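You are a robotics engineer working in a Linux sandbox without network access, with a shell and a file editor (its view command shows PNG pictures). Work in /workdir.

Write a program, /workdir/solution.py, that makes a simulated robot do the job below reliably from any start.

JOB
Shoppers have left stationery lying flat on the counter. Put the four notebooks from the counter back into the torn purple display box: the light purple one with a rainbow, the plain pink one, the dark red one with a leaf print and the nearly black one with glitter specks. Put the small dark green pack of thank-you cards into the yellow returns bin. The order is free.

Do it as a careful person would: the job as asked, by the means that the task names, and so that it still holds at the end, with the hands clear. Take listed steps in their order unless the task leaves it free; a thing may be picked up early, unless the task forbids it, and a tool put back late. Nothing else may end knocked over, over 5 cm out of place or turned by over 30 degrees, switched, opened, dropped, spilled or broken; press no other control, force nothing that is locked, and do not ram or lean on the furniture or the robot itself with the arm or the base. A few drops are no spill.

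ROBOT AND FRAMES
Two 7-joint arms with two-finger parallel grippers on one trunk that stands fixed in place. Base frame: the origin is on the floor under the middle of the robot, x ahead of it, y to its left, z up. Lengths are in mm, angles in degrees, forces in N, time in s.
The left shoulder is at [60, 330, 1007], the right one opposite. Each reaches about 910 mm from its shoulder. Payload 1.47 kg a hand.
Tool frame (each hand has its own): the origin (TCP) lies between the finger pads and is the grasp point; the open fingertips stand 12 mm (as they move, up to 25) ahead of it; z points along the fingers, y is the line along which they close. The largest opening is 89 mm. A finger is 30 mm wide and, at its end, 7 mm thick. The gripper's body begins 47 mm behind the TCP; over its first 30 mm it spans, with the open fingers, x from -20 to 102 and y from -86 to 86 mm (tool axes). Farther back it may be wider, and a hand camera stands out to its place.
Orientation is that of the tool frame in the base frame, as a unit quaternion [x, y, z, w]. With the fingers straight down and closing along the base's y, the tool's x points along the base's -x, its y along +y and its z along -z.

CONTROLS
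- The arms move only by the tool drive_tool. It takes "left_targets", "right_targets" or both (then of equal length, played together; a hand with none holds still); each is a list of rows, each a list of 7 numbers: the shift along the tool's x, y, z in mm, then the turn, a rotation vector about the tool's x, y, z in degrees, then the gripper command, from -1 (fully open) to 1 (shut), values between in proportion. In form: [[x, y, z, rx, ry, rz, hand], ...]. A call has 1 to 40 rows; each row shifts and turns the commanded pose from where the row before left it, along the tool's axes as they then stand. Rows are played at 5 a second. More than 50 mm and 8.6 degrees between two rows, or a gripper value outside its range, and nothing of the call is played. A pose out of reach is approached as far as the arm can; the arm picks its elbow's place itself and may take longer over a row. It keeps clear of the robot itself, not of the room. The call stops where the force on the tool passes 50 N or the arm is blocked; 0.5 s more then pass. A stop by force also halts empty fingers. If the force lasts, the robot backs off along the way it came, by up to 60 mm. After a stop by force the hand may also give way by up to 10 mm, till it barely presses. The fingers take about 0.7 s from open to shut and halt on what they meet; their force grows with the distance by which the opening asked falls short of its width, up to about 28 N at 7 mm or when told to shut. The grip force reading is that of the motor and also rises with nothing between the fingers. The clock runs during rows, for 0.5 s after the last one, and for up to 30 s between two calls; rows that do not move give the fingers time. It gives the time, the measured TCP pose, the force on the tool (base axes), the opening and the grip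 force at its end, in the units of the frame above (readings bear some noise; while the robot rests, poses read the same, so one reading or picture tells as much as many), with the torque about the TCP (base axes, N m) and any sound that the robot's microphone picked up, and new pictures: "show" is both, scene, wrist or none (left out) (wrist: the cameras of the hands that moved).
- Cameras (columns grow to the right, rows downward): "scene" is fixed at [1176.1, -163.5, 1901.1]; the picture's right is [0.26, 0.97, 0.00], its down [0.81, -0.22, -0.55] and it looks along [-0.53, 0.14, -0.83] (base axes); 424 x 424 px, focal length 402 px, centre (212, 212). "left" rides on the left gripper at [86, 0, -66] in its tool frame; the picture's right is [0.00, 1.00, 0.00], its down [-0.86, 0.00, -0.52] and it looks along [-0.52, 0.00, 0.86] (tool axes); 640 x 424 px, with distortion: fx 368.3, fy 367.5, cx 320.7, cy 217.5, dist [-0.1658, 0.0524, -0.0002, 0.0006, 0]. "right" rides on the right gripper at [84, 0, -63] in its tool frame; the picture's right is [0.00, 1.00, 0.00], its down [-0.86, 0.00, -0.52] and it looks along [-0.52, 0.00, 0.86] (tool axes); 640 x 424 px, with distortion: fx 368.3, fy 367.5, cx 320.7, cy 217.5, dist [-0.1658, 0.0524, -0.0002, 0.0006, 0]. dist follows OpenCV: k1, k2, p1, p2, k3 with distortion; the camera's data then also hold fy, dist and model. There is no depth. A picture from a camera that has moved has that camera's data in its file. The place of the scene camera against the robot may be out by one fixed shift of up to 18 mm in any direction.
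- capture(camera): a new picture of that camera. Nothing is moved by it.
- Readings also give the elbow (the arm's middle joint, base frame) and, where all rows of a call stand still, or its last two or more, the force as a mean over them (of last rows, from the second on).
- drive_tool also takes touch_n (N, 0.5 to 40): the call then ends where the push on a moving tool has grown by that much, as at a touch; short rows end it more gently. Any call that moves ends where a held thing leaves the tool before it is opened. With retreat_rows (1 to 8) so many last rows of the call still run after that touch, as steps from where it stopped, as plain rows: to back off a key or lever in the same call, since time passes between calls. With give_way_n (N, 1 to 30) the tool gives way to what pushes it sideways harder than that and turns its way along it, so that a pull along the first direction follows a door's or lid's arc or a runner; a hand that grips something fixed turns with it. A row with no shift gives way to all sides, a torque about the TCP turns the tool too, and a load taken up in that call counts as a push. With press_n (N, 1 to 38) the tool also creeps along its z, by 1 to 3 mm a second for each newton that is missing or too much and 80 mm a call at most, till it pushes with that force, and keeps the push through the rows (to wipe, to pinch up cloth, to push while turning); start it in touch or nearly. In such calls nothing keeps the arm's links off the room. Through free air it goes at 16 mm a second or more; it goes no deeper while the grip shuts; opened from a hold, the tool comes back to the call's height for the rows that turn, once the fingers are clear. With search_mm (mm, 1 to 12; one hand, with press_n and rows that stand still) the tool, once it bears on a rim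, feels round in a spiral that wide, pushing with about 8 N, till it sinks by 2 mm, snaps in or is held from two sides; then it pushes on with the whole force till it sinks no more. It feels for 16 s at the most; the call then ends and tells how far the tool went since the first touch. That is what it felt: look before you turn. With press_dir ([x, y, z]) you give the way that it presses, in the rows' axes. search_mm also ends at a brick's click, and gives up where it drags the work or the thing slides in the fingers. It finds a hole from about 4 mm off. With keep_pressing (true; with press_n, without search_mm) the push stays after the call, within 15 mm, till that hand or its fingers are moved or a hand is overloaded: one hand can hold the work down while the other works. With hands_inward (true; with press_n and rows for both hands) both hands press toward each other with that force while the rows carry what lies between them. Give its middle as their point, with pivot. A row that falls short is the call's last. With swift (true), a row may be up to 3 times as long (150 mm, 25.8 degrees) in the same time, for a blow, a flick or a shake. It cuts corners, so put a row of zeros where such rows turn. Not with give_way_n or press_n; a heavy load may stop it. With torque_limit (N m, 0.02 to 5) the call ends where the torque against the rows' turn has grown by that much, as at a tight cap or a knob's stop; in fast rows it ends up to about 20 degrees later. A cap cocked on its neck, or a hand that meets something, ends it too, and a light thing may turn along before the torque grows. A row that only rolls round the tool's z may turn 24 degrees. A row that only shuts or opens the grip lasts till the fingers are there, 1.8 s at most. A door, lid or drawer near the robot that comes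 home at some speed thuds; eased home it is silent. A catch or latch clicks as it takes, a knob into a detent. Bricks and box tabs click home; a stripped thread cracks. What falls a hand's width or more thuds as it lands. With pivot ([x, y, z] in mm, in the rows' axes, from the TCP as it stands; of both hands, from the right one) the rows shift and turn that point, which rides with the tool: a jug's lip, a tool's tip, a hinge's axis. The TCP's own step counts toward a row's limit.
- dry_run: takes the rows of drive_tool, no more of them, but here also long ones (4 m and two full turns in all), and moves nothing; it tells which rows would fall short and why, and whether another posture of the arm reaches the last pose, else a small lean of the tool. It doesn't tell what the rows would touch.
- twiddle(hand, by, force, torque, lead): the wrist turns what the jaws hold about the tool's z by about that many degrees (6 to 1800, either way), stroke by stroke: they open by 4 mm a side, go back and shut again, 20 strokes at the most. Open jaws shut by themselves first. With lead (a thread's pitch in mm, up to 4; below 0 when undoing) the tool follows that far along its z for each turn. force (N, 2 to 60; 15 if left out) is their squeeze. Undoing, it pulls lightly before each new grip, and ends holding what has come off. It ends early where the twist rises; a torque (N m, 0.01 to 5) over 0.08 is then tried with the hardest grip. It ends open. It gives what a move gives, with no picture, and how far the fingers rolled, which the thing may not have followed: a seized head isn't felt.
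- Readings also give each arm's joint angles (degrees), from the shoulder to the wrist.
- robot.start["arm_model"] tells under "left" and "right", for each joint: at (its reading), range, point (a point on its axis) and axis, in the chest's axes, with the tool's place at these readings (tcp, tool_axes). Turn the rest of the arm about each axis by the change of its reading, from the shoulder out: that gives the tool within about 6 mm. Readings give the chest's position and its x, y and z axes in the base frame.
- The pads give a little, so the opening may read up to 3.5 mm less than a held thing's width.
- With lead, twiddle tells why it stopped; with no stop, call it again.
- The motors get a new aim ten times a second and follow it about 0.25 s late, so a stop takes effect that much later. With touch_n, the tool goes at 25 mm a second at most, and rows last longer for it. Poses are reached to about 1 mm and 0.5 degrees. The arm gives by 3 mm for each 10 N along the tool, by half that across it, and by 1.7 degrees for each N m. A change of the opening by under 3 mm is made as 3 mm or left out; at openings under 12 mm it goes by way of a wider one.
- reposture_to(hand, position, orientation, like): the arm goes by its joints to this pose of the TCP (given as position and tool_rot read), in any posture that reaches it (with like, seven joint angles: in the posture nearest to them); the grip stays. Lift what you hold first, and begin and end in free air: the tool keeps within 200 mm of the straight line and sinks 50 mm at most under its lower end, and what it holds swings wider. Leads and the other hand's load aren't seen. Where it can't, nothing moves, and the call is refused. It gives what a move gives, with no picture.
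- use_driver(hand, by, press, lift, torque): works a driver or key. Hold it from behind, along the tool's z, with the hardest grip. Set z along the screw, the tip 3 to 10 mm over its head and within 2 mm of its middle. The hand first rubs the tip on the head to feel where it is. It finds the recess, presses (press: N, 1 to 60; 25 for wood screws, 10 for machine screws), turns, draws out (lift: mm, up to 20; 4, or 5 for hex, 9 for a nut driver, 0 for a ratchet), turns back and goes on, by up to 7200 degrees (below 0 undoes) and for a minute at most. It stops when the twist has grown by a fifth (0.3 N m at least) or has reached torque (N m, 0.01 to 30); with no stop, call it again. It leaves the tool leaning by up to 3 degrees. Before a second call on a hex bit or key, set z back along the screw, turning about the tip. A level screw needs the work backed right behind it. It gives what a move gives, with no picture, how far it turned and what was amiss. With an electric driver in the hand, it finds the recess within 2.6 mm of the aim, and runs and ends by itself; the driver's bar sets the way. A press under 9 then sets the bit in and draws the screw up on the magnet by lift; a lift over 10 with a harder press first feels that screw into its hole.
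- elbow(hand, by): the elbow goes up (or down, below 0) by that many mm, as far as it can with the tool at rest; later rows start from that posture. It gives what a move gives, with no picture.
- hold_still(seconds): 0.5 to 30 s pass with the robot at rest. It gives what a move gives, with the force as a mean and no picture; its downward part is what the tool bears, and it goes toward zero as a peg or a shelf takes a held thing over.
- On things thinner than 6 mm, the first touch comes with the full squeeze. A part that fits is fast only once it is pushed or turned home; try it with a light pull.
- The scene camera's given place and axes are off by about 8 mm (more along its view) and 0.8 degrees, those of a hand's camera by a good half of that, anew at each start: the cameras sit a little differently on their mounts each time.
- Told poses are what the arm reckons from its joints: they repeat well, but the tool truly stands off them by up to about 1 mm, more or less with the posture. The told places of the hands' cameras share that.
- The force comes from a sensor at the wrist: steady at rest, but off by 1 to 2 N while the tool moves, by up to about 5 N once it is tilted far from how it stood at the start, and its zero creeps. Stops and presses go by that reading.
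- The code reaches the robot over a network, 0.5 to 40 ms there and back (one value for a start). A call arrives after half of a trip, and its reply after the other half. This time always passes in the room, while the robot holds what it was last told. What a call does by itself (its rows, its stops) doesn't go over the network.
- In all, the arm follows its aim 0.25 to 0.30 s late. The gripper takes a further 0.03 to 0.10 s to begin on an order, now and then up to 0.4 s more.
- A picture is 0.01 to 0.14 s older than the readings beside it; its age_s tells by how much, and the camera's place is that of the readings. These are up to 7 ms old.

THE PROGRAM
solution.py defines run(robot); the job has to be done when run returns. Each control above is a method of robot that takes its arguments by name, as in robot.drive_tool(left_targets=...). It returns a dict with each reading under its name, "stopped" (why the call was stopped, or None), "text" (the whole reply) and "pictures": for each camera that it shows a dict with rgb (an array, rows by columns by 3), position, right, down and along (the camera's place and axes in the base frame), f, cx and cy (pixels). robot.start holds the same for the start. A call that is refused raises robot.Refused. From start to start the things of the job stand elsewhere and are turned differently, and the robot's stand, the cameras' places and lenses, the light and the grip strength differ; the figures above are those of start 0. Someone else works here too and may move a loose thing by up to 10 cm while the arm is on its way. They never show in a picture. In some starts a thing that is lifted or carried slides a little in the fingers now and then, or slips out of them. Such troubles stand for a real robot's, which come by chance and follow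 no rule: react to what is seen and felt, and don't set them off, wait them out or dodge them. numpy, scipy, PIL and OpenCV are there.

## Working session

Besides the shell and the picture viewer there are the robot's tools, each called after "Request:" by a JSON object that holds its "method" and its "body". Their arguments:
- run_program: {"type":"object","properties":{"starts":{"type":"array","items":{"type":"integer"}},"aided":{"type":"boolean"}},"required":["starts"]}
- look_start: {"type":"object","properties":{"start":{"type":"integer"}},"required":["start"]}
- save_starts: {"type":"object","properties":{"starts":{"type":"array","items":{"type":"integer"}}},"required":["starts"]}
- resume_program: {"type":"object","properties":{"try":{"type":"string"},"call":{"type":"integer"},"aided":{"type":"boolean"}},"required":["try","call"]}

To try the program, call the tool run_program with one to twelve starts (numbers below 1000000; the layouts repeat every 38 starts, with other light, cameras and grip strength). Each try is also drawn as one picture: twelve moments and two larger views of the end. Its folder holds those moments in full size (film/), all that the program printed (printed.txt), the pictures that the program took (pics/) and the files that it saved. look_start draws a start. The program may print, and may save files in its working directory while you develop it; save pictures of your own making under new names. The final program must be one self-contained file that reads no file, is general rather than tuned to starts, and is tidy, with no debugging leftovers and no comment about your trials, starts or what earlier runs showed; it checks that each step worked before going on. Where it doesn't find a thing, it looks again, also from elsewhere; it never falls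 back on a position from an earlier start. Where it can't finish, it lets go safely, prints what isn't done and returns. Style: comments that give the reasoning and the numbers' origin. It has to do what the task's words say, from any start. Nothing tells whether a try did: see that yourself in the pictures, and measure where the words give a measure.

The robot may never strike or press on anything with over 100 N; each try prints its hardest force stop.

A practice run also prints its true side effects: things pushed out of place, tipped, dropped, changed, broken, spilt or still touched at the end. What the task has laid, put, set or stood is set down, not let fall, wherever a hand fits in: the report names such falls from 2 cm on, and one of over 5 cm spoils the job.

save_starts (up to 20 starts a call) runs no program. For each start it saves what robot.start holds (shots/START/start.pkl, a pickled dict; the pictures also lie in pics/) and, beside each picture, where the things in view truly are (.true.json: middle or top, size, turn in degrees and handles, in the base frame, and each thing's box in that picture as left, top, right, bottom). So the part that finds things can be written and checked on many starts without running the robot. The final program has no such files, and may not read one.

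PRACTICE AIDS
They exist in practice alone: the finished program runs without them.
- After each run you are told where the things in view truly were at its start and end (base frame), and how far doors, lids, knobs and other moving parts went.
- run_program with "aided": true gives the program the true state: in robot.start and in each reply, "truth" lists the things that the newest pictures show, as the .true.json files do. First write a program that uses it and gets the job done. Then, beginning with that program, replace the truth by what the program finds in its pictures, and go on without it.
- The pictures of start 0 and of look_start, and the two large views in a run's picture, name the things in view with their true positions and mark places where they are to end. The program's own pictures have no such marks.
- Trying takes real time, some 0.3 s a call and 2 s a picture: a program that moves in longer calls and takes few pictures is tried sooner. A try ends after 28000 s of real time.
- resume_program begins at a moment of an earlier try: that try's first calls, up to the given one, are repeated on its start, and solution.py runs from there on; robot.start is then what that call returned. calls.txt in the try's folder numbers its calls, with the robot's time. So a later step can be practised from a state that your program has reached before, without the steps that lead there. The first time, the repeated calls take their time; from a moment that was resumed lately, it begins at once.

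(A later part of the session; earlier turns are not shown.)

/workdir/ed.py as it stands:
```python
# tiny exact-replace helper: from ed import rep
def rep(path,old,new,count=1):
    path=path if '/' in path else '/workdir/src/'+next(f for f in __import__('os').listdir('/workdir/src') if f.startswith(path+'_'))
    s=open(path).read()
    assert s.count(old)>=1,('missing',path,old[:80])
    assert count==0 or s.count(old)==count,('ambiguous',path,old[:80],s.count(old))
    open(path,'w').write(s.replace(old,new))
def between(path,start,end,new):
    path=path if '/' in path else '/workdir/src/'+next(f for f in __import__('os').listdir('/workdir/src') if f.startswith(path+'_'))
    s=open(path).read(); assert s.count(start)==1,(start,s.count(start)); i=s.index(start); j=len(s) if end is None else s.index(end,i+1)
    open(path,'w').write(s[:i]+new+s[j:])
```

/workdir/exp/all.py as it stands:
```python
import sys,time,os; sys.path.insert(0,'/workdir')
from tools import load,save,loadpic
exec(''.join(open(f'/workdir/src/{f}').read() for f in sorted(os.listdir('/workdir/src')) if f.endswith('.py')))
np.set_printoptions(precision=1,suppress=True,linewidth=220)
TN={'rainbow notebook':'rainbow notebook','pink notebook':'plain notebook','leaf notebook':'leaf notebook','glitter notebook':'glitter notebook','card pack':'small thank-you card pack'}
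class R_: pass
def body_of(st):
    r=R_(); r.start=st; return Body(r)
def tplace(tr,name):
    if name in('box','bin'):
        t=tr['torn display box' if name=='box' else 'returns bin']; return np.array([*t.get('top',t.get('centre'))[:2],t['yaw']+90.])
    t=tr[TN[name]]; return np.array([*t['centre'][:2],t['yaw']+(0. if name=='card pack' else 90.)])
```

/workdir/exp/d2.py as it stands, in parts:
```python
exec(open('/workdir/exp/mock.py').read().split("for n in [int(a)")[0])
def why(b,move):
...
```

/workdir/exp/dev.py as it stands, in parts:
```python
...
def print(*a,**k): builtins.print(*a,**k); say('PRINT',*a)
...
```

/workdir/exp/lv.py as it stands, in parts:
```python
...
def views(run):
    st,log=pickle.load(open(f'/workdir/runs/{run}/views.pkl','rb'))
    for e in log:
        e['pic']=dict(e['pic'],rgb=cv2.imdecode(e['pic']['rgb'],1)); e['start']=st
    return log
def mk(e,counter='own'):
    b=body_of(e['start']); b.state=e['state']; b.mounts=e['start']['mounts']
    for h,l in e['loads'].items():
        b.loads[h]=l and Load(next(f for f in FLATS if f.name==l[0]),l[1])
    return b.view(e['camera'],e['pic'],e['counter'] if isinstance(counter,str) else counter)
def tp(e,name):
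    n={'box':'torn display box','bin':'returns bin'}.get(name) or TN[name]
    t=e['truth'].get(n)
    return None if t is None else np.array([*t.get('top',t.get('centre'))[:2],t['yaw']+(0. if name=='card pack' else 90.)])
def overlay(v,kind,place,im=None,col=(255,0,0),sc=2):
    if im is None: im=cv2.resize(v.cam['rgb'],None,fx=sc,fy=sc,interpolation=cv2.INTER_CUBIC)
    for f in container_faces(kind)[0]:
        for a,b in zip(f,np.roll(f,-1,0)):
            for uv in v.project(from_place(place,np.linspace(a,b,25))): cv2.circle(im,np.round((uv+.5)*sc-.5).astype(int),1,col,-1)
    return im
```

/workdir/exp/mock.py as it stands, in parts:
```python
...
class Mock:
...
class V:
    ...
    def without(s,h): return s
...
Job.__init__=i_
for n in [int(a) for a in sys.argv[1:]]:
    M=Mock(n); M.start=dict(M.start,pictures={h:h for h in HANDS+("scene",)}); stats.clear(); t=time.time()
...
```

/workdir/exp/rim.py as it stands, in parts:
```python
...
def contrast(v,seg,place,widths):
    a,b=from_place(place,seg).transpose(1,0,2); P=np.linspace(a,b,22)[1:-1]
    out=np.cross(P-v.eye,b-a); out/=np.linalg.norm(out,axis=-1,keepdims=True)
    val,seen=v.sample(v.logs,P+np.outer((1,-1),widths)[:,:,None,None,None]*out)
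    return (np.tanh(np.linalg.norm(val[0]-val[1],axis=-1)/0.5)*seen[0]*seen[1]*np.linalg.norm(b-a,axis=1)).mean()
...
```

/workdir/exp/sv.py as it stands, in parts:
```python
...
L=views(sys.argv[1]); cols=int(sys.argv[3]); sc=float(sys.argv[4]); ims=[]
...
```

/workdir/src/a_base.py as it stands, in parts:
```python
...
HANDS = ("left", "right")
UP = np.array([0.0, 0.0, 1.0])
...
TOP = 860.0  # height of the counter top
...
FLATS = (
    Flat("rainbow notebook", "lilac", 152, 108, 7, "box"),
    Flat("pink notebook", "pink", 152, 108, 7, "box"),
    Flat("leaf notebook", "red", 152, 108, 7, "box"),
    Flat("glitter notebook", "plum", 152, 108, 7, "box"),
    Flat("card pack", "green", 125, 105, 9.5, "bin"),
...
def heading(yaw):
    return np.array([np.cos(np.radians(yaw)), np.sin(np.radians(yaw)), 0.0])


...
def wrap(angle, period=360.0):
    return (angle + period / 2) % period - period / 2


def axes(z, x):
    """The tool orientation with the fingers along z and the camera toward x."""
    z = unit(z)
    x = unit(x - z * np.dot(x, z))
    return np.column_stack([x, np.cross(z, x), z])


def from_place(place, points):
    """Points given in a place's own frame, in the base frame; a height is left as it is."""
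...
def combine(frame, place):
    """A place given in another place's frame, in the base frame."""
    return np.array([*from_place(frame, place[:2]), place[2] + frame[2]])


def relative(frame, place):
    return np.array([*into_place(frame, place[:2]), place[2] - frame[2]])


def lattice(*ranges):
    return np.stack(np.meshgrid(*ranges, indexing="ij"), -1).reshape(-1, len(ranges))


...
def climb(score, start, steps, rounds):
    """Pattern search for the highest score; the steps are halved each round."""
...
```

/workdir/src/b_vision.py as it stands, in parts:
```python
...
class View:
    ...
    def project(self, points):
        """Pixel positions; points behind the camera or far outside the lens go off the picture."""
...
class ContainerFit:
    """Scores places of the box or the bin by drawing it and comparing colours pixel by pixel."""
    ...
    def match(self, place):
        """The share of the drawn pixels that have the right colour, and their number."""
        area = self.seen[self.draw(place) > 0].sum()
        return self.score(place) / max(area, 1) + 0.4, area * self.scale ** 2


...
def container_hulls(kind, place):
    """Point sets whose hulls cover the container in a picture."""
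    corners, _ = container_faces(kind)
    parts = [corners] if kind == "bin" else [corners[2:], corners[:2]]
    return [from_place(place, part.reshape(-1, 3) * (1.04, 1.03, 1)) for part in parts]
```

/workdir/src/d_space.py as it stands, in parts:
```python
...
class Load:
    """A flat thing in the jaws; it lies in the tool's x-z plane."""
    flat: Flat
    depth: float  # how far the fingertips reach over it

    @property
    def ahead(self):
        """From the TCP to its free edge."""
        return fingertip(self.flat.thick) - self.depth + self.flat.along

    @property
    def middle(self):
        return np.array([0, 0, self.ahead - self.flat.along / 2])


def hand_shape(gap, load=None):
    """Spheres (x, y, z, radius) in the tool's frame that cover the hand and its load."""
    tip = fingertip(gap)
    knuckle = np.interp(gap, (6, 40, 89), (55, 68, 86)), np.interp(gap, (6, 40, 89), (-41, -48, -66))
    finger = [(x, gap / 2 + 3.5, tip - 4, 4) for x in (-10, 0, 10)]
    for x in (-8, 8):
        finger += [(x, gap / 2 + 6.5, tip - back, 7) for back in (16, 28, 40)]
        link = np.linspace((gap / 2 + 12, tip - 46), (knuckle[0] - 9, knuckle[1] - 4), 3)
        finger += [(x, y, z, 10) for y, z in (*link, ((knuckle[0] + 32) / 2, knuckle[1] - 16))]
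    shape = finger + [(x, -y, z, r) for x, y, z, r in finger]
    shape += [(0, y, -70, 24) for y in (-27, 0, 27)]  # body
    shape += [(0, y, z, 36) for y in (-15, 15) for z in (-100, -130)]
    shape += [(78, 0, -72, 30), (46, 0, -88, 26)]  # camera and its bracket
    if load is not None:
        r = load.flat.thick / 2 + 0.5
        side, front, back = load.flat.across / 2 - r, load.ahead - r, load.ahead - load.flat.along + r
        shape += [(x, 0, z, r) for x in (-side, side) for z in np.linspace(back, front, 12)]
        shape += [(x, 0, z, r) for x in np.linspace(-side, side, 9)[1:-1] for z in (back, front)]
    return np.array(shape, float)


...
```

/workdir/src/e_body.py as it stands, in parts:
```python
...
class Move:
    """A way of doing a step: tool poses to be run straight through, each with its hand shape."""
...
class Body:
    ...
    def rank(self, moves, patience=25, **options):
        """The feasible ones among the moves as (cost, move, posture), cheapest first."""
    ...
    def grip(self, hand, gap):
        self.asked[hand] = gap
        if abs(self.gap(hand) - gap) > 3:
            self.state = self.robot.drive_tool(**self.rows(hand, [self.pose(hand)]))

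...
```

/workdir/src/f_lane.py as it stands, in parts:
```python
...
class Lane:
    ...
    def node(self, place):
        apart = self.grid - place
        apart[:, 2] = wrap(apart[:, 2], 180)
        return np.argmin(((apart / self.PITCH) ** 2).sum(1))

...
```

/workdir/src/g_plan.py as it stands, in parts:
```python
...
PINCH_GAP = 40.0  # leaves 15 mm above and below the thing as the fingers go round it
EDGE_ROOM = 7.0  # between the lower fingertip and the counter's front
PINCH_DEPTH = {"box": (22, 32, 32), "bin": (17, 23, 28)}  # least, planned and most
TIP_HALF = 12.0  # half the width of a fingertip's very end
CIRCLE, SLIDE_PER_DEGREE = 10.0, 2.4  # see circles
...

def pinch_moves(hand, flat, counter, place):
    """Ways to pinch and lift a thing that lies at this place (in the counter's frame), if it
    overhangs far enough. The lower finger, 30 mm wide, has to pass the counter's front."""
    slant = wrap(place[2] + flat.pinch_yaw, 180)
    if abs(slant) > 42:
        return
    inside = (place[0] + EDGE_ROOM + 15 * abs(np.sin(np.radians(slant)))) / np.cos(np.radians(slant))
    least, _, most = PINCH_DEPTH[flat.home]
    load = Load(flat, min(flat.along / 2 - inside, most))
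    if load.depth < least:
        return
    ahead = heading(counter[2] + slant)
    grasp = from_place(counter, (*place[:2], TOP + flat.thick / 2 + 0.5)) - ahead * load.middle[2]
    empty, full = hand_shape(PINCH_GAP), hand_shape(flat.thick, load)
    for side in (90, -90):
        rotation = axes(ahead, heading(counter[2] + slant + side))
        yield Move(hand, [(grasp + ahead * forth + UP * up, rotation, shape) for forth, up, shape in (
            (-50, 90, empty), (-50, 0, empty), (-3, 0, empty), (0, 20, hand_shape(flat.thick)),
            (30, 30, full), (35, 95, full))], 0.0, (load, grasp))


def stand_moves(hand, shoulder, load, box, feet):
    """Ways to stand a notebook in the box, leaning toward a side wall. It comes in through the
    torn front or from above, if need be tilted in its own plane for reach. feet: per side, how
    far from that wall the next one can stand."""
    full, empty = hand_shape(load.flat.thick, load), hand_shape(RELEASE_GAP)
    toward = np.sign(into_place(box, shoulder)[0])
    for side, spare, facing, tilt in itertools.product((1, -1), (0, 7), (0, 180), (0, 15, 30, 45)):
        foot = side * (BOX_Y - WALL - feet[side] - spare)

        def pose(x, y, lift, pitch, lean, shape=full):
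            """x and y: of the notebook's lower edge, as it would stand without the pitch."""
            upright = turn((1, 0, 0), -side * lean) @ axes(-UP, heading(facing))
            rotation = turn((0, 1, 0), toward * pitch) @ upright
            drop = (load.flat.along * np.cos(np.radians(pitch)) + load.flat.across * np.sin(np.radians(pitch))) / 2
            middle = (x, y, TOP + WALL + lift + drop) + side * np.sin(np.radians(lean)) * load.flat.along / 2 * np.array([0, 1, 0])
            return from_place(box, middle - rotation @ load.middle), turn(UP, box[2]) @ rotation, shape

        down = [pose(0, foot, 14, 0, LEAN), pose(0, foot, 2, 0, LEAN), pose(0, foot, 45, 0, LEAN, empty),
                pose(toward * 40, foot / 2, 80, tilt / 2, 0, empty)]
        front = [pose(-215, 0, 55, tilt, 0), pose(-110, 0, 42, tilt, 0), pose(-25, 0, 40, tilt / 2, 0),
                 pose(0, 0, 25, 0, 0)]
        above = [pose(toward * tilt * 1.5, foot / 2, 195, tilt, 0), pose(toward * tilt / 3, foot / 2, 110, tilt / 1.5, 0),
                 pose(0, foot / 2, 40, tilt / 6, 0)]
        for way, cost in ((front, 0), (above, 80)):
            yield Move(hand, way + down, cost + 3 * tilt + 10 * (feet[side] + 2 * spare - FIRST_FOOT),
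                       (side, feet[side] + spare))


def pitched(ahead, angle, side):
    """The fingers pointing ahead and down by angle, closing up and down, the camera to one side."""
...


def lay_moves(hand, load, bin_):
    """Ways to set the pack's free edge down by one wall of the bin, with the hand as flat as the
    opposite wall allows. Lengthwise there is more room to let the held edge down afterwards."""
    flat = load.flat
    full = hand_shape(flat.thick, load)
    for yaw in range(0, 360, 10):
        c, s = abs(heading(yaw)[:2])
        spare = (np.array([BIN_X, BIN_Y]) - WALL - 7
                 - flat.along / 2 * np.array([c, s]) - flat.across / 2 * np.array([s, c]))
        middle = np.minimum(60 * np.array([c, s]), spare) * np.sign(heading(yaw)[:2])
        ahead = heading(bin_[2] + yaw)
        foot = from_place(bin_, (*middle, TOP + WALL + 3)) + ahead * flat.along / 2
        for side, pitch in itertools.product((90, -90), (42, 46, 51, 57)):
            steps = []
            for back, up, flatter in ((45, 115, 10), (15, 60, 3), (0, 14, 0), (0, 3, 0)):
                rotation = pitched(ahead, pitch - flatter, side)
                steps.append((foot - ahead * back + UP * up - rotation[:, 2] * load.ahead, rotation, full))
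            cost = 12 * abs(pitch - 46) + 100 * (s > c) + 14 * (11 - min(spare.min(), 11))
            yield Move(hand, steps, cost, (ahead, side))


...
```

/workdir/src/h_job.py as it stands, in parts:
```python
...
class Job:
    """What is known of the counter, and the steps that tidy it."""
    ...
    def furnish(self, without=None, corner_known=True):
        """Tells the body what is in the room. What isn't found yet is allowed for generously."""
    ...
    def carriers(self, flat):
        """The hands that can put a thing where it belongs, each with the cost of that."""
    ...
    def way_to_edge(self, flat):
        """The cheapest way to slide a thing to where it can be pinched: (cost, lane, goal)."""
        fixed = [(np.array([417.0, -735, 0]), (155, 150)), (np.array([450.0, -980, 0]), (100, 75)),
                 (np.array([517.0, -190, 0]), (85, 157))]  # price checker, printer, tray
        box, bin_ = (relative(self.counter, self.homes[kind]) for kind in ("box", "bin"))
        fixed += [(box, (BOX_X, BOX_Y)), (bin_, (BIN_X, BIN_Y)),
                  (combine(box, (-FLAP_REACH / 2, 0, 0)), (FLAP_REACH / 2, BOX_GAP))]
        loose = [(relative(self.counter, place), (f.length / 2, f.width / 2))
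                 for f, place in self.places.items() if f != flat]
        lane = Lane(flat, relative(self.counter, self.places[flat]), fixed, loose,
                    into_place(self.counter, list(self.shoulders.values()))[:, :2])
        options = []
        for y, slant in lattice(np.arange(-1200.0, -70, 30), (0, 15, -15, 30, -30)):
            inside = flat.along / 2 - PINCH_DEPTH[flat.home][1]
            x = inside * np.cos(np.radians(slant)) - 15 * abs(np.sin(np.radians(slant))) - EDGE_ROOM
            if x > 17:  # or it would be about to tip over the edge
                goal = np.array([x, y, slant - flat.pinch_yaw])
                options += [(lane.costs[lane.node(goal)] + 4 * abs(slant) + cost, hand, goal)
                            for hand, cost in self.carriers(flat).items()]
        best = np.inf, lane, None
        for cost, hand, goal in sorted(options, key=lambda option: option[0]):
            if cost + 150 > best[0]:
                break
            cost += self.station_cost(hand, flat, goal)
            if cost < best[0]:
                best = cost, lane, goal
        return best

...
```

```bash
cd /workdir && cat > exp/d3.py <<'EOF'
exec(open('/workdir/exp/mock.py').read().split("for n in [int(a)")[0])
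def pm(hand,flat,counter,y,slant,pitch,back=45,up=70):
    load=Load(flat,32); ahead=heading(counter[2]+slant)
    tip=from_place(counter,(-EDGE_ROOM-15*abs(np.sin(np.radians(slant))),y,TOP+4)); grasp=tip-ahead*23
    empty, full = hand_shape(PINCH_GAP), hand_shape(flat.thick)
    for side in (90,-90):
        rotation=pitched(ahead,pitch,side)
        yield Move(hand, [(grasp + ahead * forth + UP * u, rotation, shape) for forth, u, shape in (
            (-back, up, empty), (-back, 0, empty), (-3, 0, empty), (0, 20, full),(25, 60, full))])
seen=set()
for n in range(38):
    M=Mock(n); print(n,M.C.round(),end='; ')
print()
for n in [int(a) for a in sys.argv[1:]]:
    M=Mock(n); M.start=dict(M.start,pictures={h:h for h in HANDS+("scene",)})
    job=Job(M); job.counter=M.C; job.homes=dict(M.homes); job.places={}; job.furnish()
    print(n,M.C)
    for slant in (45,30,15,0,-15,-30,-45,-60):
        s=''
        for pitch in (0,-10):
          for y in np.arange(-810.,-20,30):
            ms=list(pm('left',FLATS[0],M.C,y,slant,pitch))
            k=0
            for sl in (0,7,16):
                if not job.body.rank(ms,slack=sl): break
                k+=1
            s+=str(k).replace('0','.')
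          s+='  |  '
        print('  %3d'%slant,s)
EOF
OMP_NUM_THREADS=1 python3 exp/d3.py 3 7 > tmp/a.txt 2>&1 & cd /workdir; OMP_NUM_THREADS=1 python3 exp/d3.py 2 15 > tmp/b.txt 2>&1; wait; cat tmp/a.txt; tail -n +2 tmp/b.txt
```

```text
0 [202. 174.  45.]; 1 [165. -20.   0.]; 2 [119. 180.  45.]; 3 [215. 480.   0.]; 4 [274. 445.   0.]; 5 [165.  30.   0.]; 6 [265. 530.   0.]; 7 [265. 430.   0.]; 8 [215. 480.   0.]; 9 [315. 480.   0.]; 10 [265. 530.   0.]; 11 [265. 530.   0.]; 12 [212. 575.   0.]; 13 [202. 174.  45.]; 14 [166. 138.  45.]; 15 [166. 138.  45.]; 16 [163.  38.   0.]; 17 [166. 209.  45.]; 18 [166. 138.  45.]; 19 [215. 580.   0.]; 20 [215. 480.   0.]; 21 [165.  30.   0.]; 22 [131. 174.  45.]; 23 [131. 103.  45.]; 24 [265. 530.   0.]; 25 [166. 138.  45.]; 26 [257. 424.   0.]; 27 [265. 530.   0.]; 28 [125. 177.  45.]; 29 [131. 174.  45.]; 30 [165.  30.   0.]; 31 [131. 174.  45.]; 32 [260. 530.   0.]; 33 [321. 482.   0.]; 34 [201. 174.  45.]; 35 [131. 103.  45.]; 36 [166. 138.  45.]; 37 [215. 480.   0.]; 
3 [215. 480.   0.]
   45 ................1..........  |  ...............1...........  |  
   30 ...........................  |  ...........1...............  |  
   15 ........1..................  |  ........1........1.........  |  
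    0 ..............11...........  |  ..............1111.........  |  
  -15 ............11............1  |  ............111...........1  |  
  -30 .........11..............12  |  .........111............122  |  
  -45 ......11................123  |  ......111...............233  |  
  -60 ....2111................233  |  ....111..................33  |  
7 [265. 430.   0.]
   45 ................131222.....  |  .................22112.....  |  
   30 ....................1......  |  .............1......11.....  |  
   15 ...........................  |  ..........1.......1........  |  
    0 ................1..........  |  ................11.........  |  
  -15 .............11............  |  .............111...........  |  
  -30 .....2...111...1...........  |  ....12...1111.............1  |  
  -45 ......3211...............12  |  ......2221..............112  |  
  -60 .....1111...............223  |  .....1..11...............33  |  
2 [119.1 179.7  45. ]
   45 ...........................  |  ...........................  |  
   30 ...........................  |  ...........................  |  
   15 ...........................  |  ...........................  |  
    0 ...........................  |  ...........................  |  
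  -15 ...........................  |  ....................1......  |  
  -30 ................12.........  |  ................12.........  |  
  -45 ....231.....233332......122  |  .....211...2233332......222  |  
  -60 ...3333233333332321111111.1  |  ...3333333333312322111.1111  |  
15 [165.8 137.9  45. ]
   45 ...........................  |  ..........................1  |  
   30 ...........................  |  ...........................  |  
   15 ...........................  |  ...........................  |  
    0 ...........................  |  .........................1.  |  
  -15 ......................1....  |  ......................1....  |  
  -30 ..................22.......  |  .................112.......  |  
  -45 ......232.....233333......1  |  .......321.112233332......2  |  
  -60 .....33333333333333211111.1  |  .....2333333333333322111111  |  
```

```bash
cd /workdir && cat > tmp/e1.py <<'EOF'
from ed import *
rep('d','''    depth: float  # how far the fingertips reach over it
''','''    depth: float  # how far the fingertips reach over it
    aside: float = 0.0  # the x of its middle
''')
rep('d','''        return np.array([0, 0, self.ahead - self.flat.along / 2])
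''','''        return np.array([self.aside, 0, self.ahead - self.flat.along / 2])

    @property
    def foot(self):
        """The middle of its free edge."""
        return np.array([self.aside, 0, self.ahead])
''')
rep('d','''        shape += [(x, 0, z, r) for x in (-side, side) for z in np.linspace(back, front, 12)]
        shape += [(x, 0, z, r) for x in np.linspace(-side, side, 9)[1:-1] for z in (back, front)]
''','''        xs = load.aside + np.linspace(-side, side, 9)
        shape += [(x, 0, z, r) for x in xs[[0, -1]] for z in np.linspace(back, front, 12)]
        shape += [(x, 0, z, r) for x in xs[1:-1] for z in (back, front)]
''')
between('g','def pinch_moves(','def stand_moves(','''def most_aside(flat, slant):
    """A thing that lies aslant overhangs more toward one corner, so the pinch may shift that way."""
    return (flat.across / 2 - FINGER_HALF - 5) * min(1, abs(slant) / 40)


def pinch_inset(flat, slant, depth, aside):
    """How far inside the edge a thing's middle may lie for the lower finger to pass that edge."""
    c, s = abs(heading(slant)[:2])
    return (flat.along / 2 - depth) * c + (aside - FINGER_HALF) * s - EDGE_ROOM


def pinch_moves(hand, flat, counter, place):
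    """Ways to pinch and lift a thing that lies at this place (in the counter's frame), if it
    overhangs far enough: as deep as planned, and as near the middle as that allows."""
    slant = wrap(place[2] + flat.pinch_yaw, 180)
    least, planned, most = PINCH_DEPTH[flat.home]
    grips = [(depth, aside) for depth in np.arange(least, most + 1)
             for aside in np.linspace(0, most_aside(flat, slant), 8)
             if pinch_inset(flat, slant, depth, aside) >= place[0] - 0.01]
    if abs(slant) > 68 or not grips:
        return
    depth, aside = max(grips, key=lambda grip: 10 * min(grip[0], planned) + grip[0] / 2 - grip[1])
    ahead = heading(counter[2] + slant)
    for side in (1, -1):
        load = Load(flat, depth, -aside * side * np.sign(slant))
        rotation = axes(ahead, heading(counter[2] + slant + 90 * side))
        grasp = from_place(counter, (*place[:2], TOP + flat.thick / 2 + 0.5)) - rotation @ load.middle
        empty, full = hand_shape(PINCH_GAP), hand_shape(flat.thick, load)
        inward = heading(counter[2])
        yield Move(hand, [(grasp + shift, rotation, shape) for shift, shape in (
            (UP * 75 - ahead * 48, empty), (-ahead * 48, empty), (-ahead * 3, empty),
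            (UP * 20, hand_shape(flat.thick)), (UP * 32 + inward * 25, full),
            (UP * 85 + inward * 35, full))], 0.0, (load, grasp))


''')
rep('g','''TIP_HALF = 12.0  # half the width of a fingertip's very end''','''FINGER_HALF, TIP_HALF = 15.0, 12.0  # half the width of a finger, and of its very end''')
rep('g','UP * up - rotation[:, 2] * load.ahead, rotation, full))','UP * up - rotation @ load.foot, rotation, full))')
rep('h','''        for y, slant in lattice(np.arange(-1200.0, -70, 30), (0, 15, -15, 30, -30)):
            inside = flat.along / 2 - PINCH_DEPTH[flat.home][1]
            x = inside * np.cos(np.radians(slant)) - 15 * abs(np.sin(np.radians(slant))) - EDGE_ROOM
''','''        for y, slant in lattice(np.arange(-1200.0, -50, 30), np.arange(-60, 61, 15)):
            x = pinch_inset(flat, slant, PINCH_DEPTH[flat.home][1], 0.75 * most_aside(flat, slant))
''')
rep('h','lane.costs[lane.node(goal)] + 4 * abs(slant) + cost','lane.costs[lane.node(goal)] + 2 * abs(slant) + cost')
EOF
python3 tmp/e1.py; cat > exp/d4.py <<'EOF'
exec(open('/workdir/exp/mock.py').read().split("for n in [int(a)")[0])
for n in [int(a) for a in sys.argv[1:]]:
    M=Mock(n); M.start=dict(M.start,pictures={h:h for h in HANDS+("scene",)})
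    job=Job(M); job.counter=M.C; job.homes=dict(M.homes); job.places=dict(M.pl); job.furnish()
    s=f'{n} {job.carriers(FLATS[0]).keys()}'.replace('dict_keys','')
    t=time.time()
    for f in FLATS:
        job.furnish(f); job.stations={}
        c,l,g=job.way_to_edge(f); s+=f' | {c:.0f} {g if g is None else g.round().astype(int)}'
    print(s,'%.0fs'%(time.time()-t),flush=True)
EOF
OMP_NUM_THREADS=1 python3 exp/d4.py 3 7 2 15 18 > tmp/a.txt 2>&1 & cd /workdir; OMP_NUM_THREADS=1 python3 exp/d4.py 10 19 23 1 12 > tmp/b.txt 2>&1; wait; cat tmp/a.txt tmp/b.txt
```

```text
3 (['left']) | 518 [  24 -270   60] | 418 [ 24 -60 -60] | 13137 [  24 -300   60] | 34421 [  24 -300   60] | 495 [   22 -1170   -90] 12s
7 (['left']) | 438 [  32 -300   45] | 544 [ 24 -60 -60] | 14583 [  32 -600  -45] | 514 [  33 -660  -30] | 549 [  26 -990  -45] 9s
2 (['left']) | 478 [  33 -300  -30] | 629 [ 24 -60  60] | 571 [  24 -450  -60] | 565 [  24 -660  -60] | 633 [  23 -840 -120] 6s
15 (['left']) | 390 [  32 -300  -45] | 5862 [  24 -270  -60] | 525 [  24 -450  -60] | 534 [  32 -630  -45] | 504 [  22 -750  -90] 7s
18 (['left']) | 472 [  32 -300  -45] | 679 [ 24 -60  60] | 688 [  24 -450  -60] | 519 [  24 -630  -60] | 8810 [  22 -480 -150] 7s
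10 (['left']) | 498 [  24 -300   60] | 451 [ 32 -60 -45] | 2949 [  32 -390   45] | 682 [  32 -780  -45] | 613 [   26 -1020   -45] 9s
19 (['left']) | 744 [  24 -330   60] | 583 [ 32 -90 -45] | 2395 [  32 -420   45] | 932 [  24 -810  -60] | 483 [   26 -1050   -45] 9s
23 (['left']) | 947 [  32 -300  -45] | 2238 [  24 -300  -60] | 668 [  24 -420  -60] | 656 [  24 -660  -60] | 589 [  23 -780  -60] 6s
1 (['right']) | 2146 [  24 -180  -60] | 741 [  34 -150  -15] | 505 [  33 -510   30] | 403 [  37 -660    0] | 553 [  26 -900 -135] 6s
12 (['left']) | 1333 [  24 -300   60] | 577 [  32 -120  -45] | 3747 [  24 -390   60] | 35918 [  24 -390   60] | 479 [   26 -1050   -45] 13s
```

```bash
cd /workdir && (OMP_NUM_THREADS=1 nohup python3 exp/mock.py 3 7 8 2 10 11 15 18 19 20 21 22 23 24 25 26 27 28 29 30 31 32 33 34 35 36 37 > tmp/mock_all.txt 2>&1 &) ; cat exp/sv.py; ls runs; cat > exp/ov.py <<'EOF'
exec(open('/workdir/exp/lv.py').read())
ims=[]
for spec in sys.argv[2:]:
    r,i,kind=spec.split(':'); L=views(r); e=L[int(i)]; v=mk(e); t=next(tp(e,kind) for e in L if tp(e,kind) is not None)
    ims.append(overlay(v,kind,t,sc=1.5))
save_=np.vstack([np.hstack(ims[i:i+2]) for i in range(0,len(ims),2)])
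cv2.imwrite(sys.argv[1],save_[...,::-1])
EOF
OMP_NUM_THREADS=1 python3 exp/ov.py tmp/o.png 013_start0:6:box 013_start1:6:box 013_start0:7:bin 013_start4:7:bin
```

```text
# sv.py run out cols scale idx...
exec(open('/workdir/exp/lv.py').read())
L=views(sys.argv[1]); cols=int(sys.argv[3]); sc=float(sys.argv[4]); ims=[]
for i in map(int,sys.argv[5:]):
    im=cv2.resize(L[i]['pic']['rgb'],None,fx=sc,fy=sc,interpolation=cv2.INTER_AREA); im=cv2.copyMakeBorder(im,0,0,0,int(640*sc+.5)-im.shape[1],0); cv2.putText(im,str(i),(3,16),0,0.6,(255,0,0),2); ims.append(im)
while len(ims)%cols: ims.append(ims[0]*0)
save(sys.argv[2],np.vstack([np.hstack(ims[i:i+cols]) for i in range(0,len(ims),cols)]))
002_start1
004_start9
005_start9
006_start9
007_start0
007_start1
007_start3
008_start9
009_start9
010_start9
011_start9
012_start9
013_start0
013_start1
013_start2
013_start4
```

View /workdir/tmp/o.png

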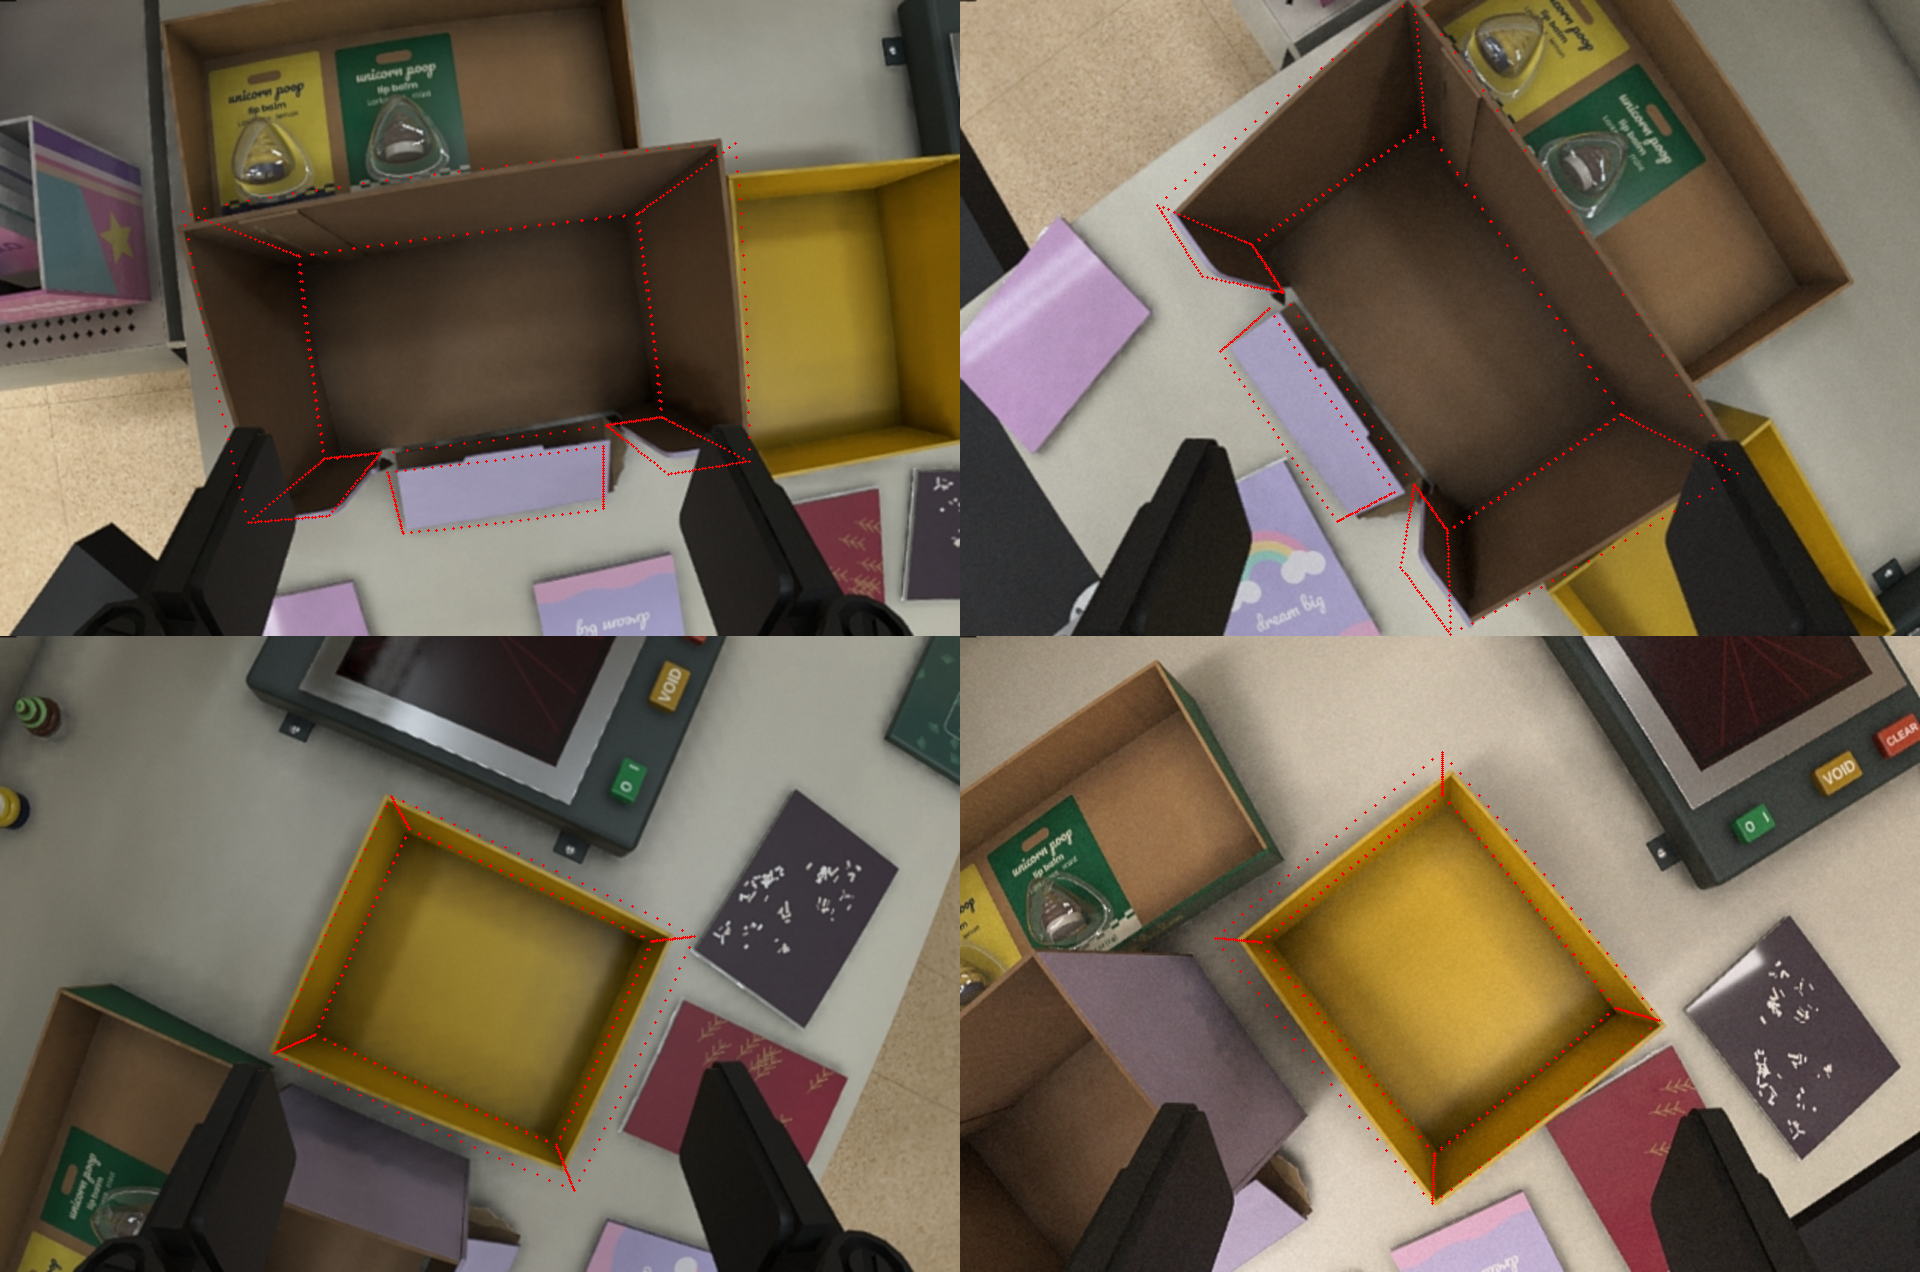

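```bash
cd /workdir; pgrep -f exp/mock.py; grep " done " tmp/mock_all.txt | cut -c1-160; cat > exp/ov2.py <<'EOF'
exec(open('/workdir/exp/lv.py').read())
c=[]
for r in ('012_start9','013_start0','013_start1','013_start2','013_start4'):
    L=views(r); t=next(tp(e,'bin') for e in L if tp(e,'bin') is not None)
    for i,e in enumerate(L):
        if not i: continue
        v=mk(e); P=np.array([*t[:2],TOP+45]); uv=v.project(P); d=P-v.eye; el=np.degrees(np.arcsin(-d[2]/np.linalg.norm(d)))
        if 70<uv[0]<570 and 60<uv[1]<370 and v.seen[int(uv[1]),int(uv[0])]>0 and el<65:
            im=overlay(v,'bin',t,sc=3); s=int(3*368*150/ (d@v.basis[2]))
            im=cv2.getRectSubPix(im,(2*s,2*s),tuple(uv*3)); im=cv2.resize(im,(400,400),interpolation=cv2.INTER_AREA); cv2.putText(im,f'{r[4:]} {i} {el:.0f}',(3,16),0,0.6,(255,0,0),2); c.append((el,im))
c=[im for _,im in sorted(c,key=lambda x:x[0])][:6]; print(len(c))
while len(c)%3: c.append(c[0]*0)
cv2.imwrite('tmp/o.png',np.vstack([np.hstack(c[i:i+3]) for i in range(0,len(c),3)])[...,::-1])
EOF
OMP_NUM_THREADS=1 python3 exp/ov2.py
```

```text
3861
3 done 5 {'begin': 26, 'route_t': 21.9, 'slide': 8, 'pinch': 5, 'stand': 4, 'noroute': 4, 'lay': 1} clock 292 calls 161 cpu 86
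6
```

View /workdir/tmp/o.png

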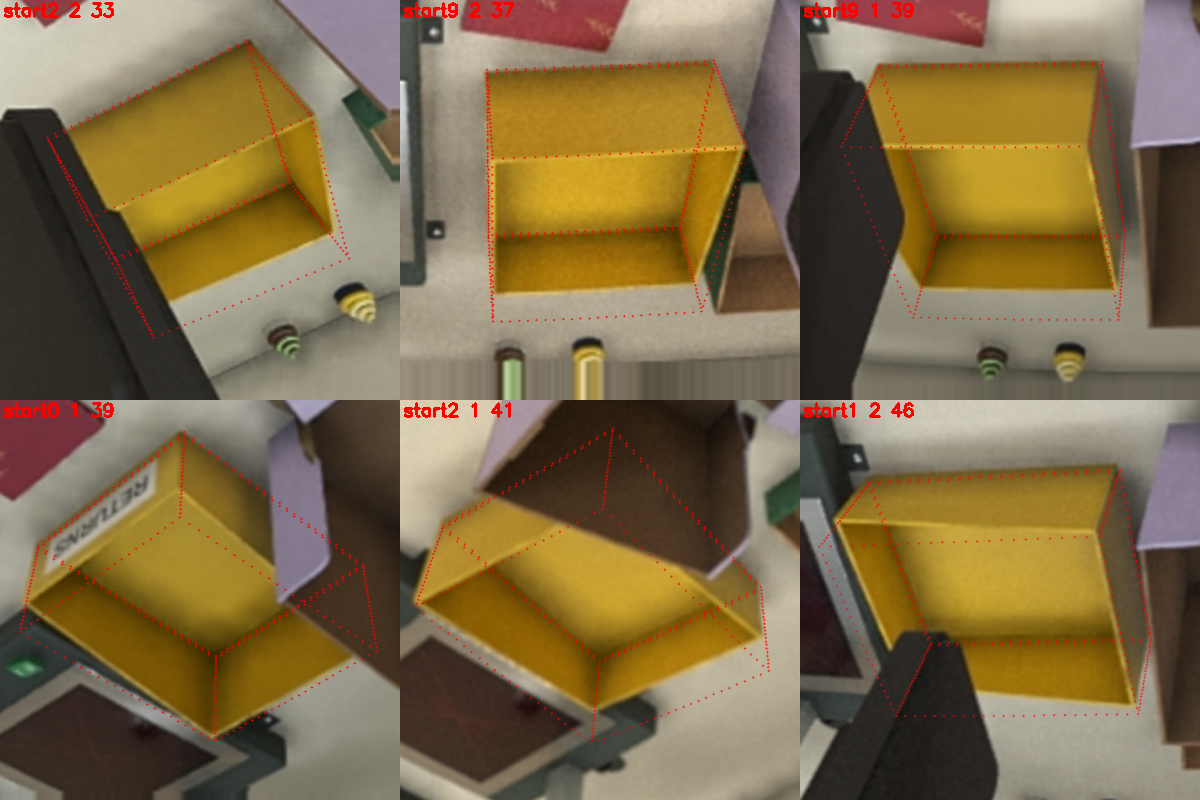

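```bash
cd /workdir && cat > exp/rim2.py <<'EOF'
exec(open('/workdir/exp/rim.py').read().split("if __name__")[0])
def rimseg(kind,d):
    if kind=='bin':
        x,y,hb,hf=d; r=[(x,-y,hb),(x,y,hb),(-x,y,hf),(-x,-y,hf),(x,-y,hb)]; s=list(zip(r,r[1:]))
    else:
        xb,xf,y,hb,hf,g,hg=d
        r=[(-xf,g,hg),(-xf,y,hf),(xb,y,hb),(xb,0,hb),(xb,-y,hb),(-xf,-y,hf),(-xf,-g,hg)]; s=list(zip(r,r[1:]))
    return np.array(s,float)+UP*TOP
def gather(kind,runs):
    data=[]
    for r in runs:
        L=views(r); t={k:next(tp(e,k) for e in L if tp(e,k) is not None) for k in('box','bin')}
        for i,e in enumerate(L[:8]):
            if not i: continue
            v=mk(e); v.logs=np.log(cv2.GaussianBlur(v.cam['rgb'].astype(np.float32),(0,0),0.7)+4)
            if kind=='bin': v=v.without(container_hulls('box',t['box']))
            if ContainerFit(v,kind,1).match(t[kind])[1]>(9000 if kind=='bin' else 25000): data.append([v,t[kind],t[kind].copy(),(r,i)])
    return data
if __name__=='__main__':
  for kind,d in (('bin',[99,84,85.,62]),('box',[77,75,127,167,130,95.,130])):
    data=gather(kind,('012_start9','013_start0','013_start1','013_start2','013_start4')); d=np.array(d)
    if kind=='bin': print([round(sum(contrast(x[0],rimseg(kind,d),x[1]+(0,0,f),(2,4)) for x in data)) for f in (0,180)])
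    for it in range(5):
        w=(3,6) if it<2 else (1.5,3)
        if it:
          for x in data: x[2]=climb(lambda p:contrast(x[0],rimseg(kind,d),p,w),x[2],(2,2,1),3)[0]
        m=np.median([relative(x[1],x[2]) for x in data],0)
        for x in data: x[2]=combine(x[2],-m)
        st=np.ones(len(d)); 
        if kind=='box': st[[5]]=0
        d,_=climb(lambda d:sum(contrast(x[0],rimseg(kind,d),x[2],w) for x in data),d,st*2.5,4); E=np.array([x[2]-x[1] for x in data]); print(kind,d,m,E.std(0),len(data))
    print(E.T[:,[x[3][1]>=6 for x in data]])
EOF
OMP_NUM_THREADS=1 python3 exp/rim2.py
```

```text
[1856, 1151]
bin [98.7 82.4 82.5 56.1] [0. 0. 0.] [0. 0. 0.] 18
bin [99.9 83.1 82.2 54.2] [ 1.6 -0.4  0.1] [3.9 2.4 1. ] 18
bin [99.9 83.1 82.2 53.9] [ 0.5  0.8 -0.1] [4.4 2.6 0.9] 18
bin [99.6 83.1 82.2 53.9] [ 0.3  0.7 -0.2] [4.2 2.4 0.8] 18
bin [99.6 83.1 81.9 53.9] [ 0.5  0.8 -0.1] [4.2 2.6 0.8] 18
[[-0.7 -2.7  4.9  2.8  7.1  8.7  2.7 -4.9 -2.9]
 [-3.   1.6 -1.4  0.6 -2.3  0.3 -0.7 -6.2 -1.7]
 [-0.6  0.6  1.6  0.4  0.4  0.4  0.4 -0.1 -0.6]]
box [ 77.3  56.2 122.3 163.9 157.8  95.   22.8] [0. 0. 0.] [0. 0. 0.] 17
box [ 78.2  54.7 122.3 162.6 158.1  95.  -87.2] [ 0.5 -2.   1.2] [3.9 3.  1.7] 17
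box [  79.5   51.9  122.9  162.3  160.9   95.  -127.2] [-0.6 -1.5  1.8] [4.1 2.5 1.9] 17
box [  79.2   52.2  122.9  161.7  160.6   95.  -130.9] [-1.5 -0.7  1. ] [5.7 2.8 1.8] 17
box [  79.2   51.9  123.6  161.1  161.9   95.  -132.8] [-0.5 -1.2  0.5] [6.6 3.  1.8] 17
[[-5.  -4.1 -2.9  0.9 -0.7  8.6 -4.8  2.7]
 [ 0.4 -2.   3.3  5.4 -0.4 -0.6 -0.5 -1. ]
 [ 0.   2.2 -0.2 -0.8  4.  -2.8 -0.5 -0.8]]
```

```bash
cd /workdir && sed -e "s/'bin'/'box'/g; s/368\*150/368*200/; s/TOP+45/TOP+80/; s/el<65/el<70/; s/(400,400)/(500,500)/" exp/ov2.py > exp/ov3.py && OMP_NUM_THREADS=1 python3 exp/ov3.py
```

```text
6
```

View /workdir/tmp/o.png

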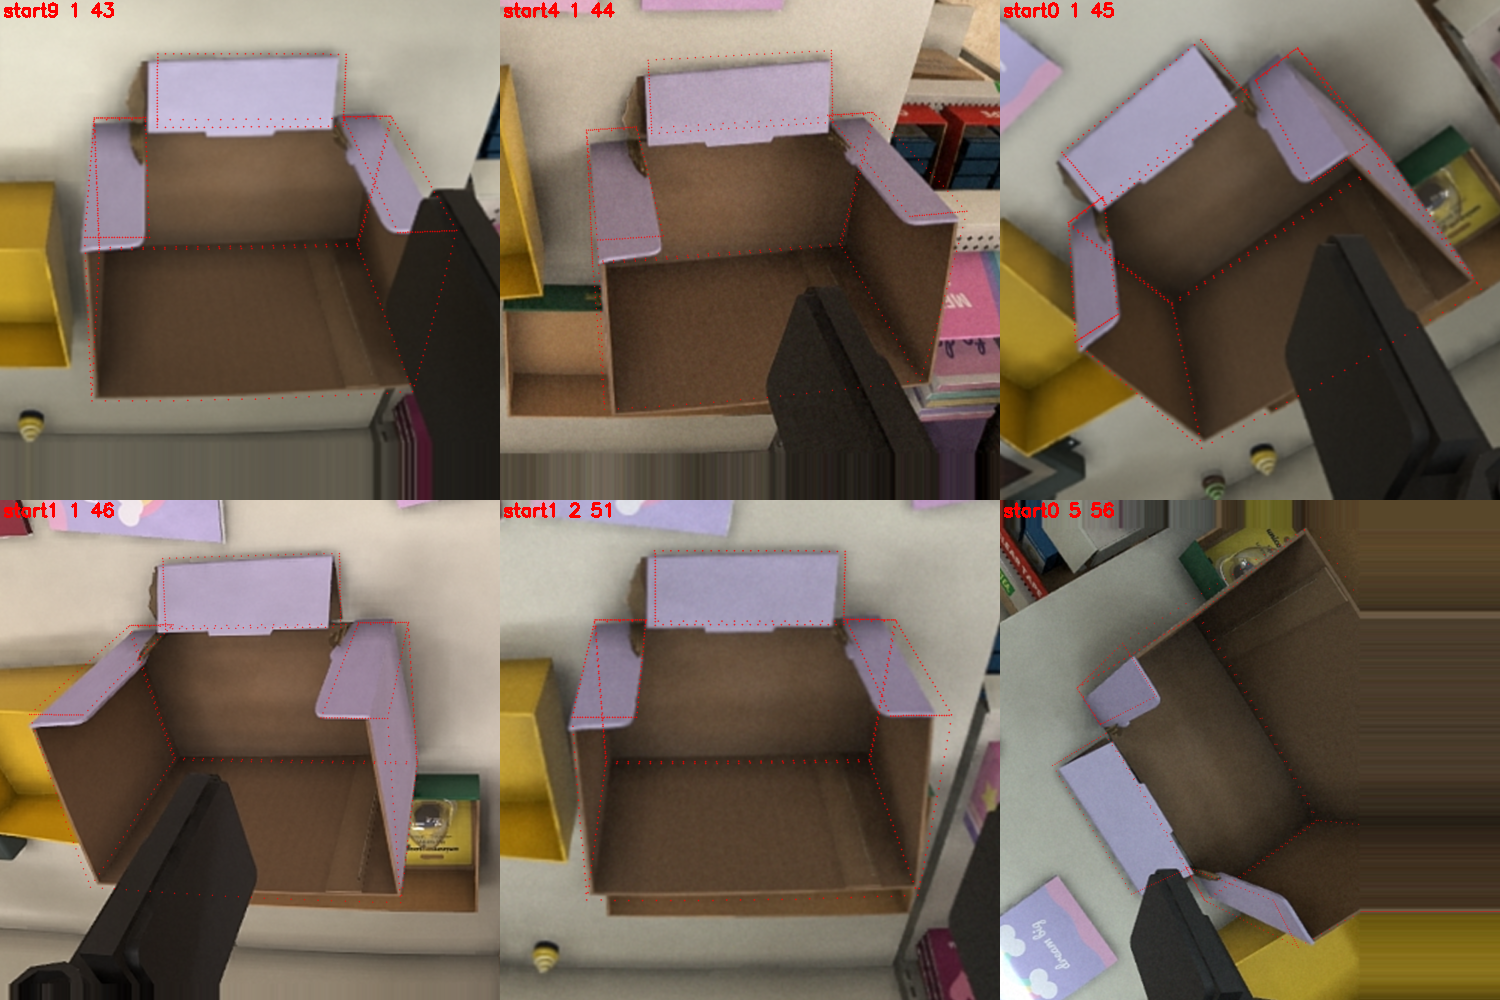

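```bash
cd /workdir && cat > exp/rim3.py <<'EOF'
exec(open('/workdir/exp/rim2.py').read().split("if __name__")[0])
# free corners: 0 FL strip,1 FL,2 BL,3 BR,4 FR,5 FR strip,6 FL bottom,7 FR bottom, 8..11 flap, 12,13 strip inner mid
E=[(0,1),(1,2),(2,3),(3,4),(4,5),(1,6),(4,7),(8,9),(9,10),(10,11),(11,8),(0,12),(5,13)]
def seg(d): P=d.reshape(-1,3)+UP*TOP; return P[np.array(E)]
data=gather('box',('012_start9','013_start0','013_start1','013_start2','013_start4'))
for hf,xf in ((140,70),(155,60)):
    d=np.array([(-xf,85,hf),(-xf,122,hf),(77,124,163),(77,-124,163),(-xf,-126,hf),(-xf,-85,hf),(-75,124,0),(-75,-124,0),(-137,68,3),(-137,-84,3),(-84,-84,27),(-84,68,27),(-73,85,60),(-73,-85,60)],float).ravel()
    for x in data: x[2]=x[1].copy()
    for it in range(4):
        w=(2,4) if it<2 else (1,2.5)
        for x in data: x[2]=climb(lambda p:contrast(x[0],seg(d),p,w),x[2],(2,2,1),3)[0]
        m=np.median([relative(x[1],x[2]) for x in data],0)
        for x in data: x[2]=combine(x[2],-m)
        st=np.ones((14,3)); st[[6,7,8,9,12,13],2]=0
        idx=np.flatnonzero(st.ravel())
        for k in range(14):
            es=[j for j,e in enumerate(E) if k in e]
            def f(p):
                dd=d.copy(); dd[3*k:3*k+3]=p
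                return sum(contrast(x[0],seg(dd)[es],x[2],w) for x in data)
            d[3*k:3*k+3]=climb(f,d[3*k:3*k+3],st[k]*2,2)[0]
    Er=np.array([x[2]-x[1] for x in data]); print(sum(contrast(x[0],seg(d),x[2],w) for x in data),m,Er.std(0)); print(d.reshape(-1,3).T)
print(Er.T[:,[x[3][1]>=6 for x in data]])
EOF
time OMP_NUM_THREADS=1 python3 exp/rim3.py
```

```text
Traceback (most recent call last):
  File "/workdir/exp/rim3.py", line 1, in <module>
    exec(open('/workdir/exp/rim2.py').read().split("if __name__")[0])
    ~~~~^^^^^^^^^^^^^^^^^^^^^^^^^^^^^^^^^^^^^^^^^^^^^^^^^^^^^^^^^^^^^
  File "<string>", line 1
    exec(open('/workdir/exp/rim.py').read().split("
                                                  ^
SyntaxError: unterminated string literal (detected at line 1)

real	0m0.032s
user	0m0.028s
sys	0m0.004s
```

```bash
cd /workdir && sed -i '1s/.*/exec(open("\/workdir\/exp\/rim2.py").read().split("\\nif __name__")[0])/' exp/rim3.py && time OMP_NUM_THREADS=1 python3 exp/rim3.py; grep " done " tmp/mock_all.txt | cut -c1-160
```

```text
1075.2204712145638 [ 0.5 -0.1  0. ] [3.7 2.7 0.4]
[[ -74.  -78.   71.   78.  -68.  -68.  -74.  -68. -137. -133.  -80.  -84.  -75.  -68.]
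 [  78.  117.  126. -124. -129.  -88.  120. -131.   71.  -82.  -84.   68.   77.  -86.]
 [ 140.  143.  165.  165.  143.  144.    0.    0.    3.    3.   31.   27.   60.   60.]]
1112.5622316576741 [0.5 0.7 0.2] [3.3 2.8 0.8]
[[ -41.  -79.   75.   80.  -67.  -58.  -76.  -69. -137. -133.  -80.  -85.  -79.  -72.]
 [  46.  118.  129. -123. -127.  -86.  120. -129.   71.  -82.  -84.   82.   82.  -87.]
 [ 250.  140.  163.  162.  145.  195.    0.    0.    3.    3.   29.   28.   60.   60.]]
[[-1.  -4.5 -1.1  4.5  7.   4.  -2.  -3. ]
 [-1.6  1.3  2.2  2.3  5.3 -0.6 -3.2 -0.2]
 [-0.5  2.5  0.  -0.5 -0.2  0.   0.   0. ]]
3 done 5 {'begin': 26, 'route_t': 21.9, 'slide': 8, 'pinch': 5, 'stand': 4, 'noroute': 4, 'lay': 1} clock 292 calls 161 cpu 86
7 done 5 {'begin': 26, 'route_t': 1.4, 'slide': 8, 'pinch': 5, 'stand': 4, 'lay': 1} clock 274 calls 150 cpu 57
8 done 5 {'begin': 30, 'route_t': 55.0, 'slide': 10, 'pinch': 6, 'stand': 4, 'noroute': 13, 'recover': 1, 'lay': 1, 'find': 1} clock 331 calls 179 cpu 137
2 done 5 {'begin': 26, 'route_t': 4.2, 'slide': 8, 'pinch': 5, 'stand': 4, 'lay': 1} clock 295 calls 162 cpu 57
real	0m11.688s
user	0m11.193s
sys	0m0.316s
```

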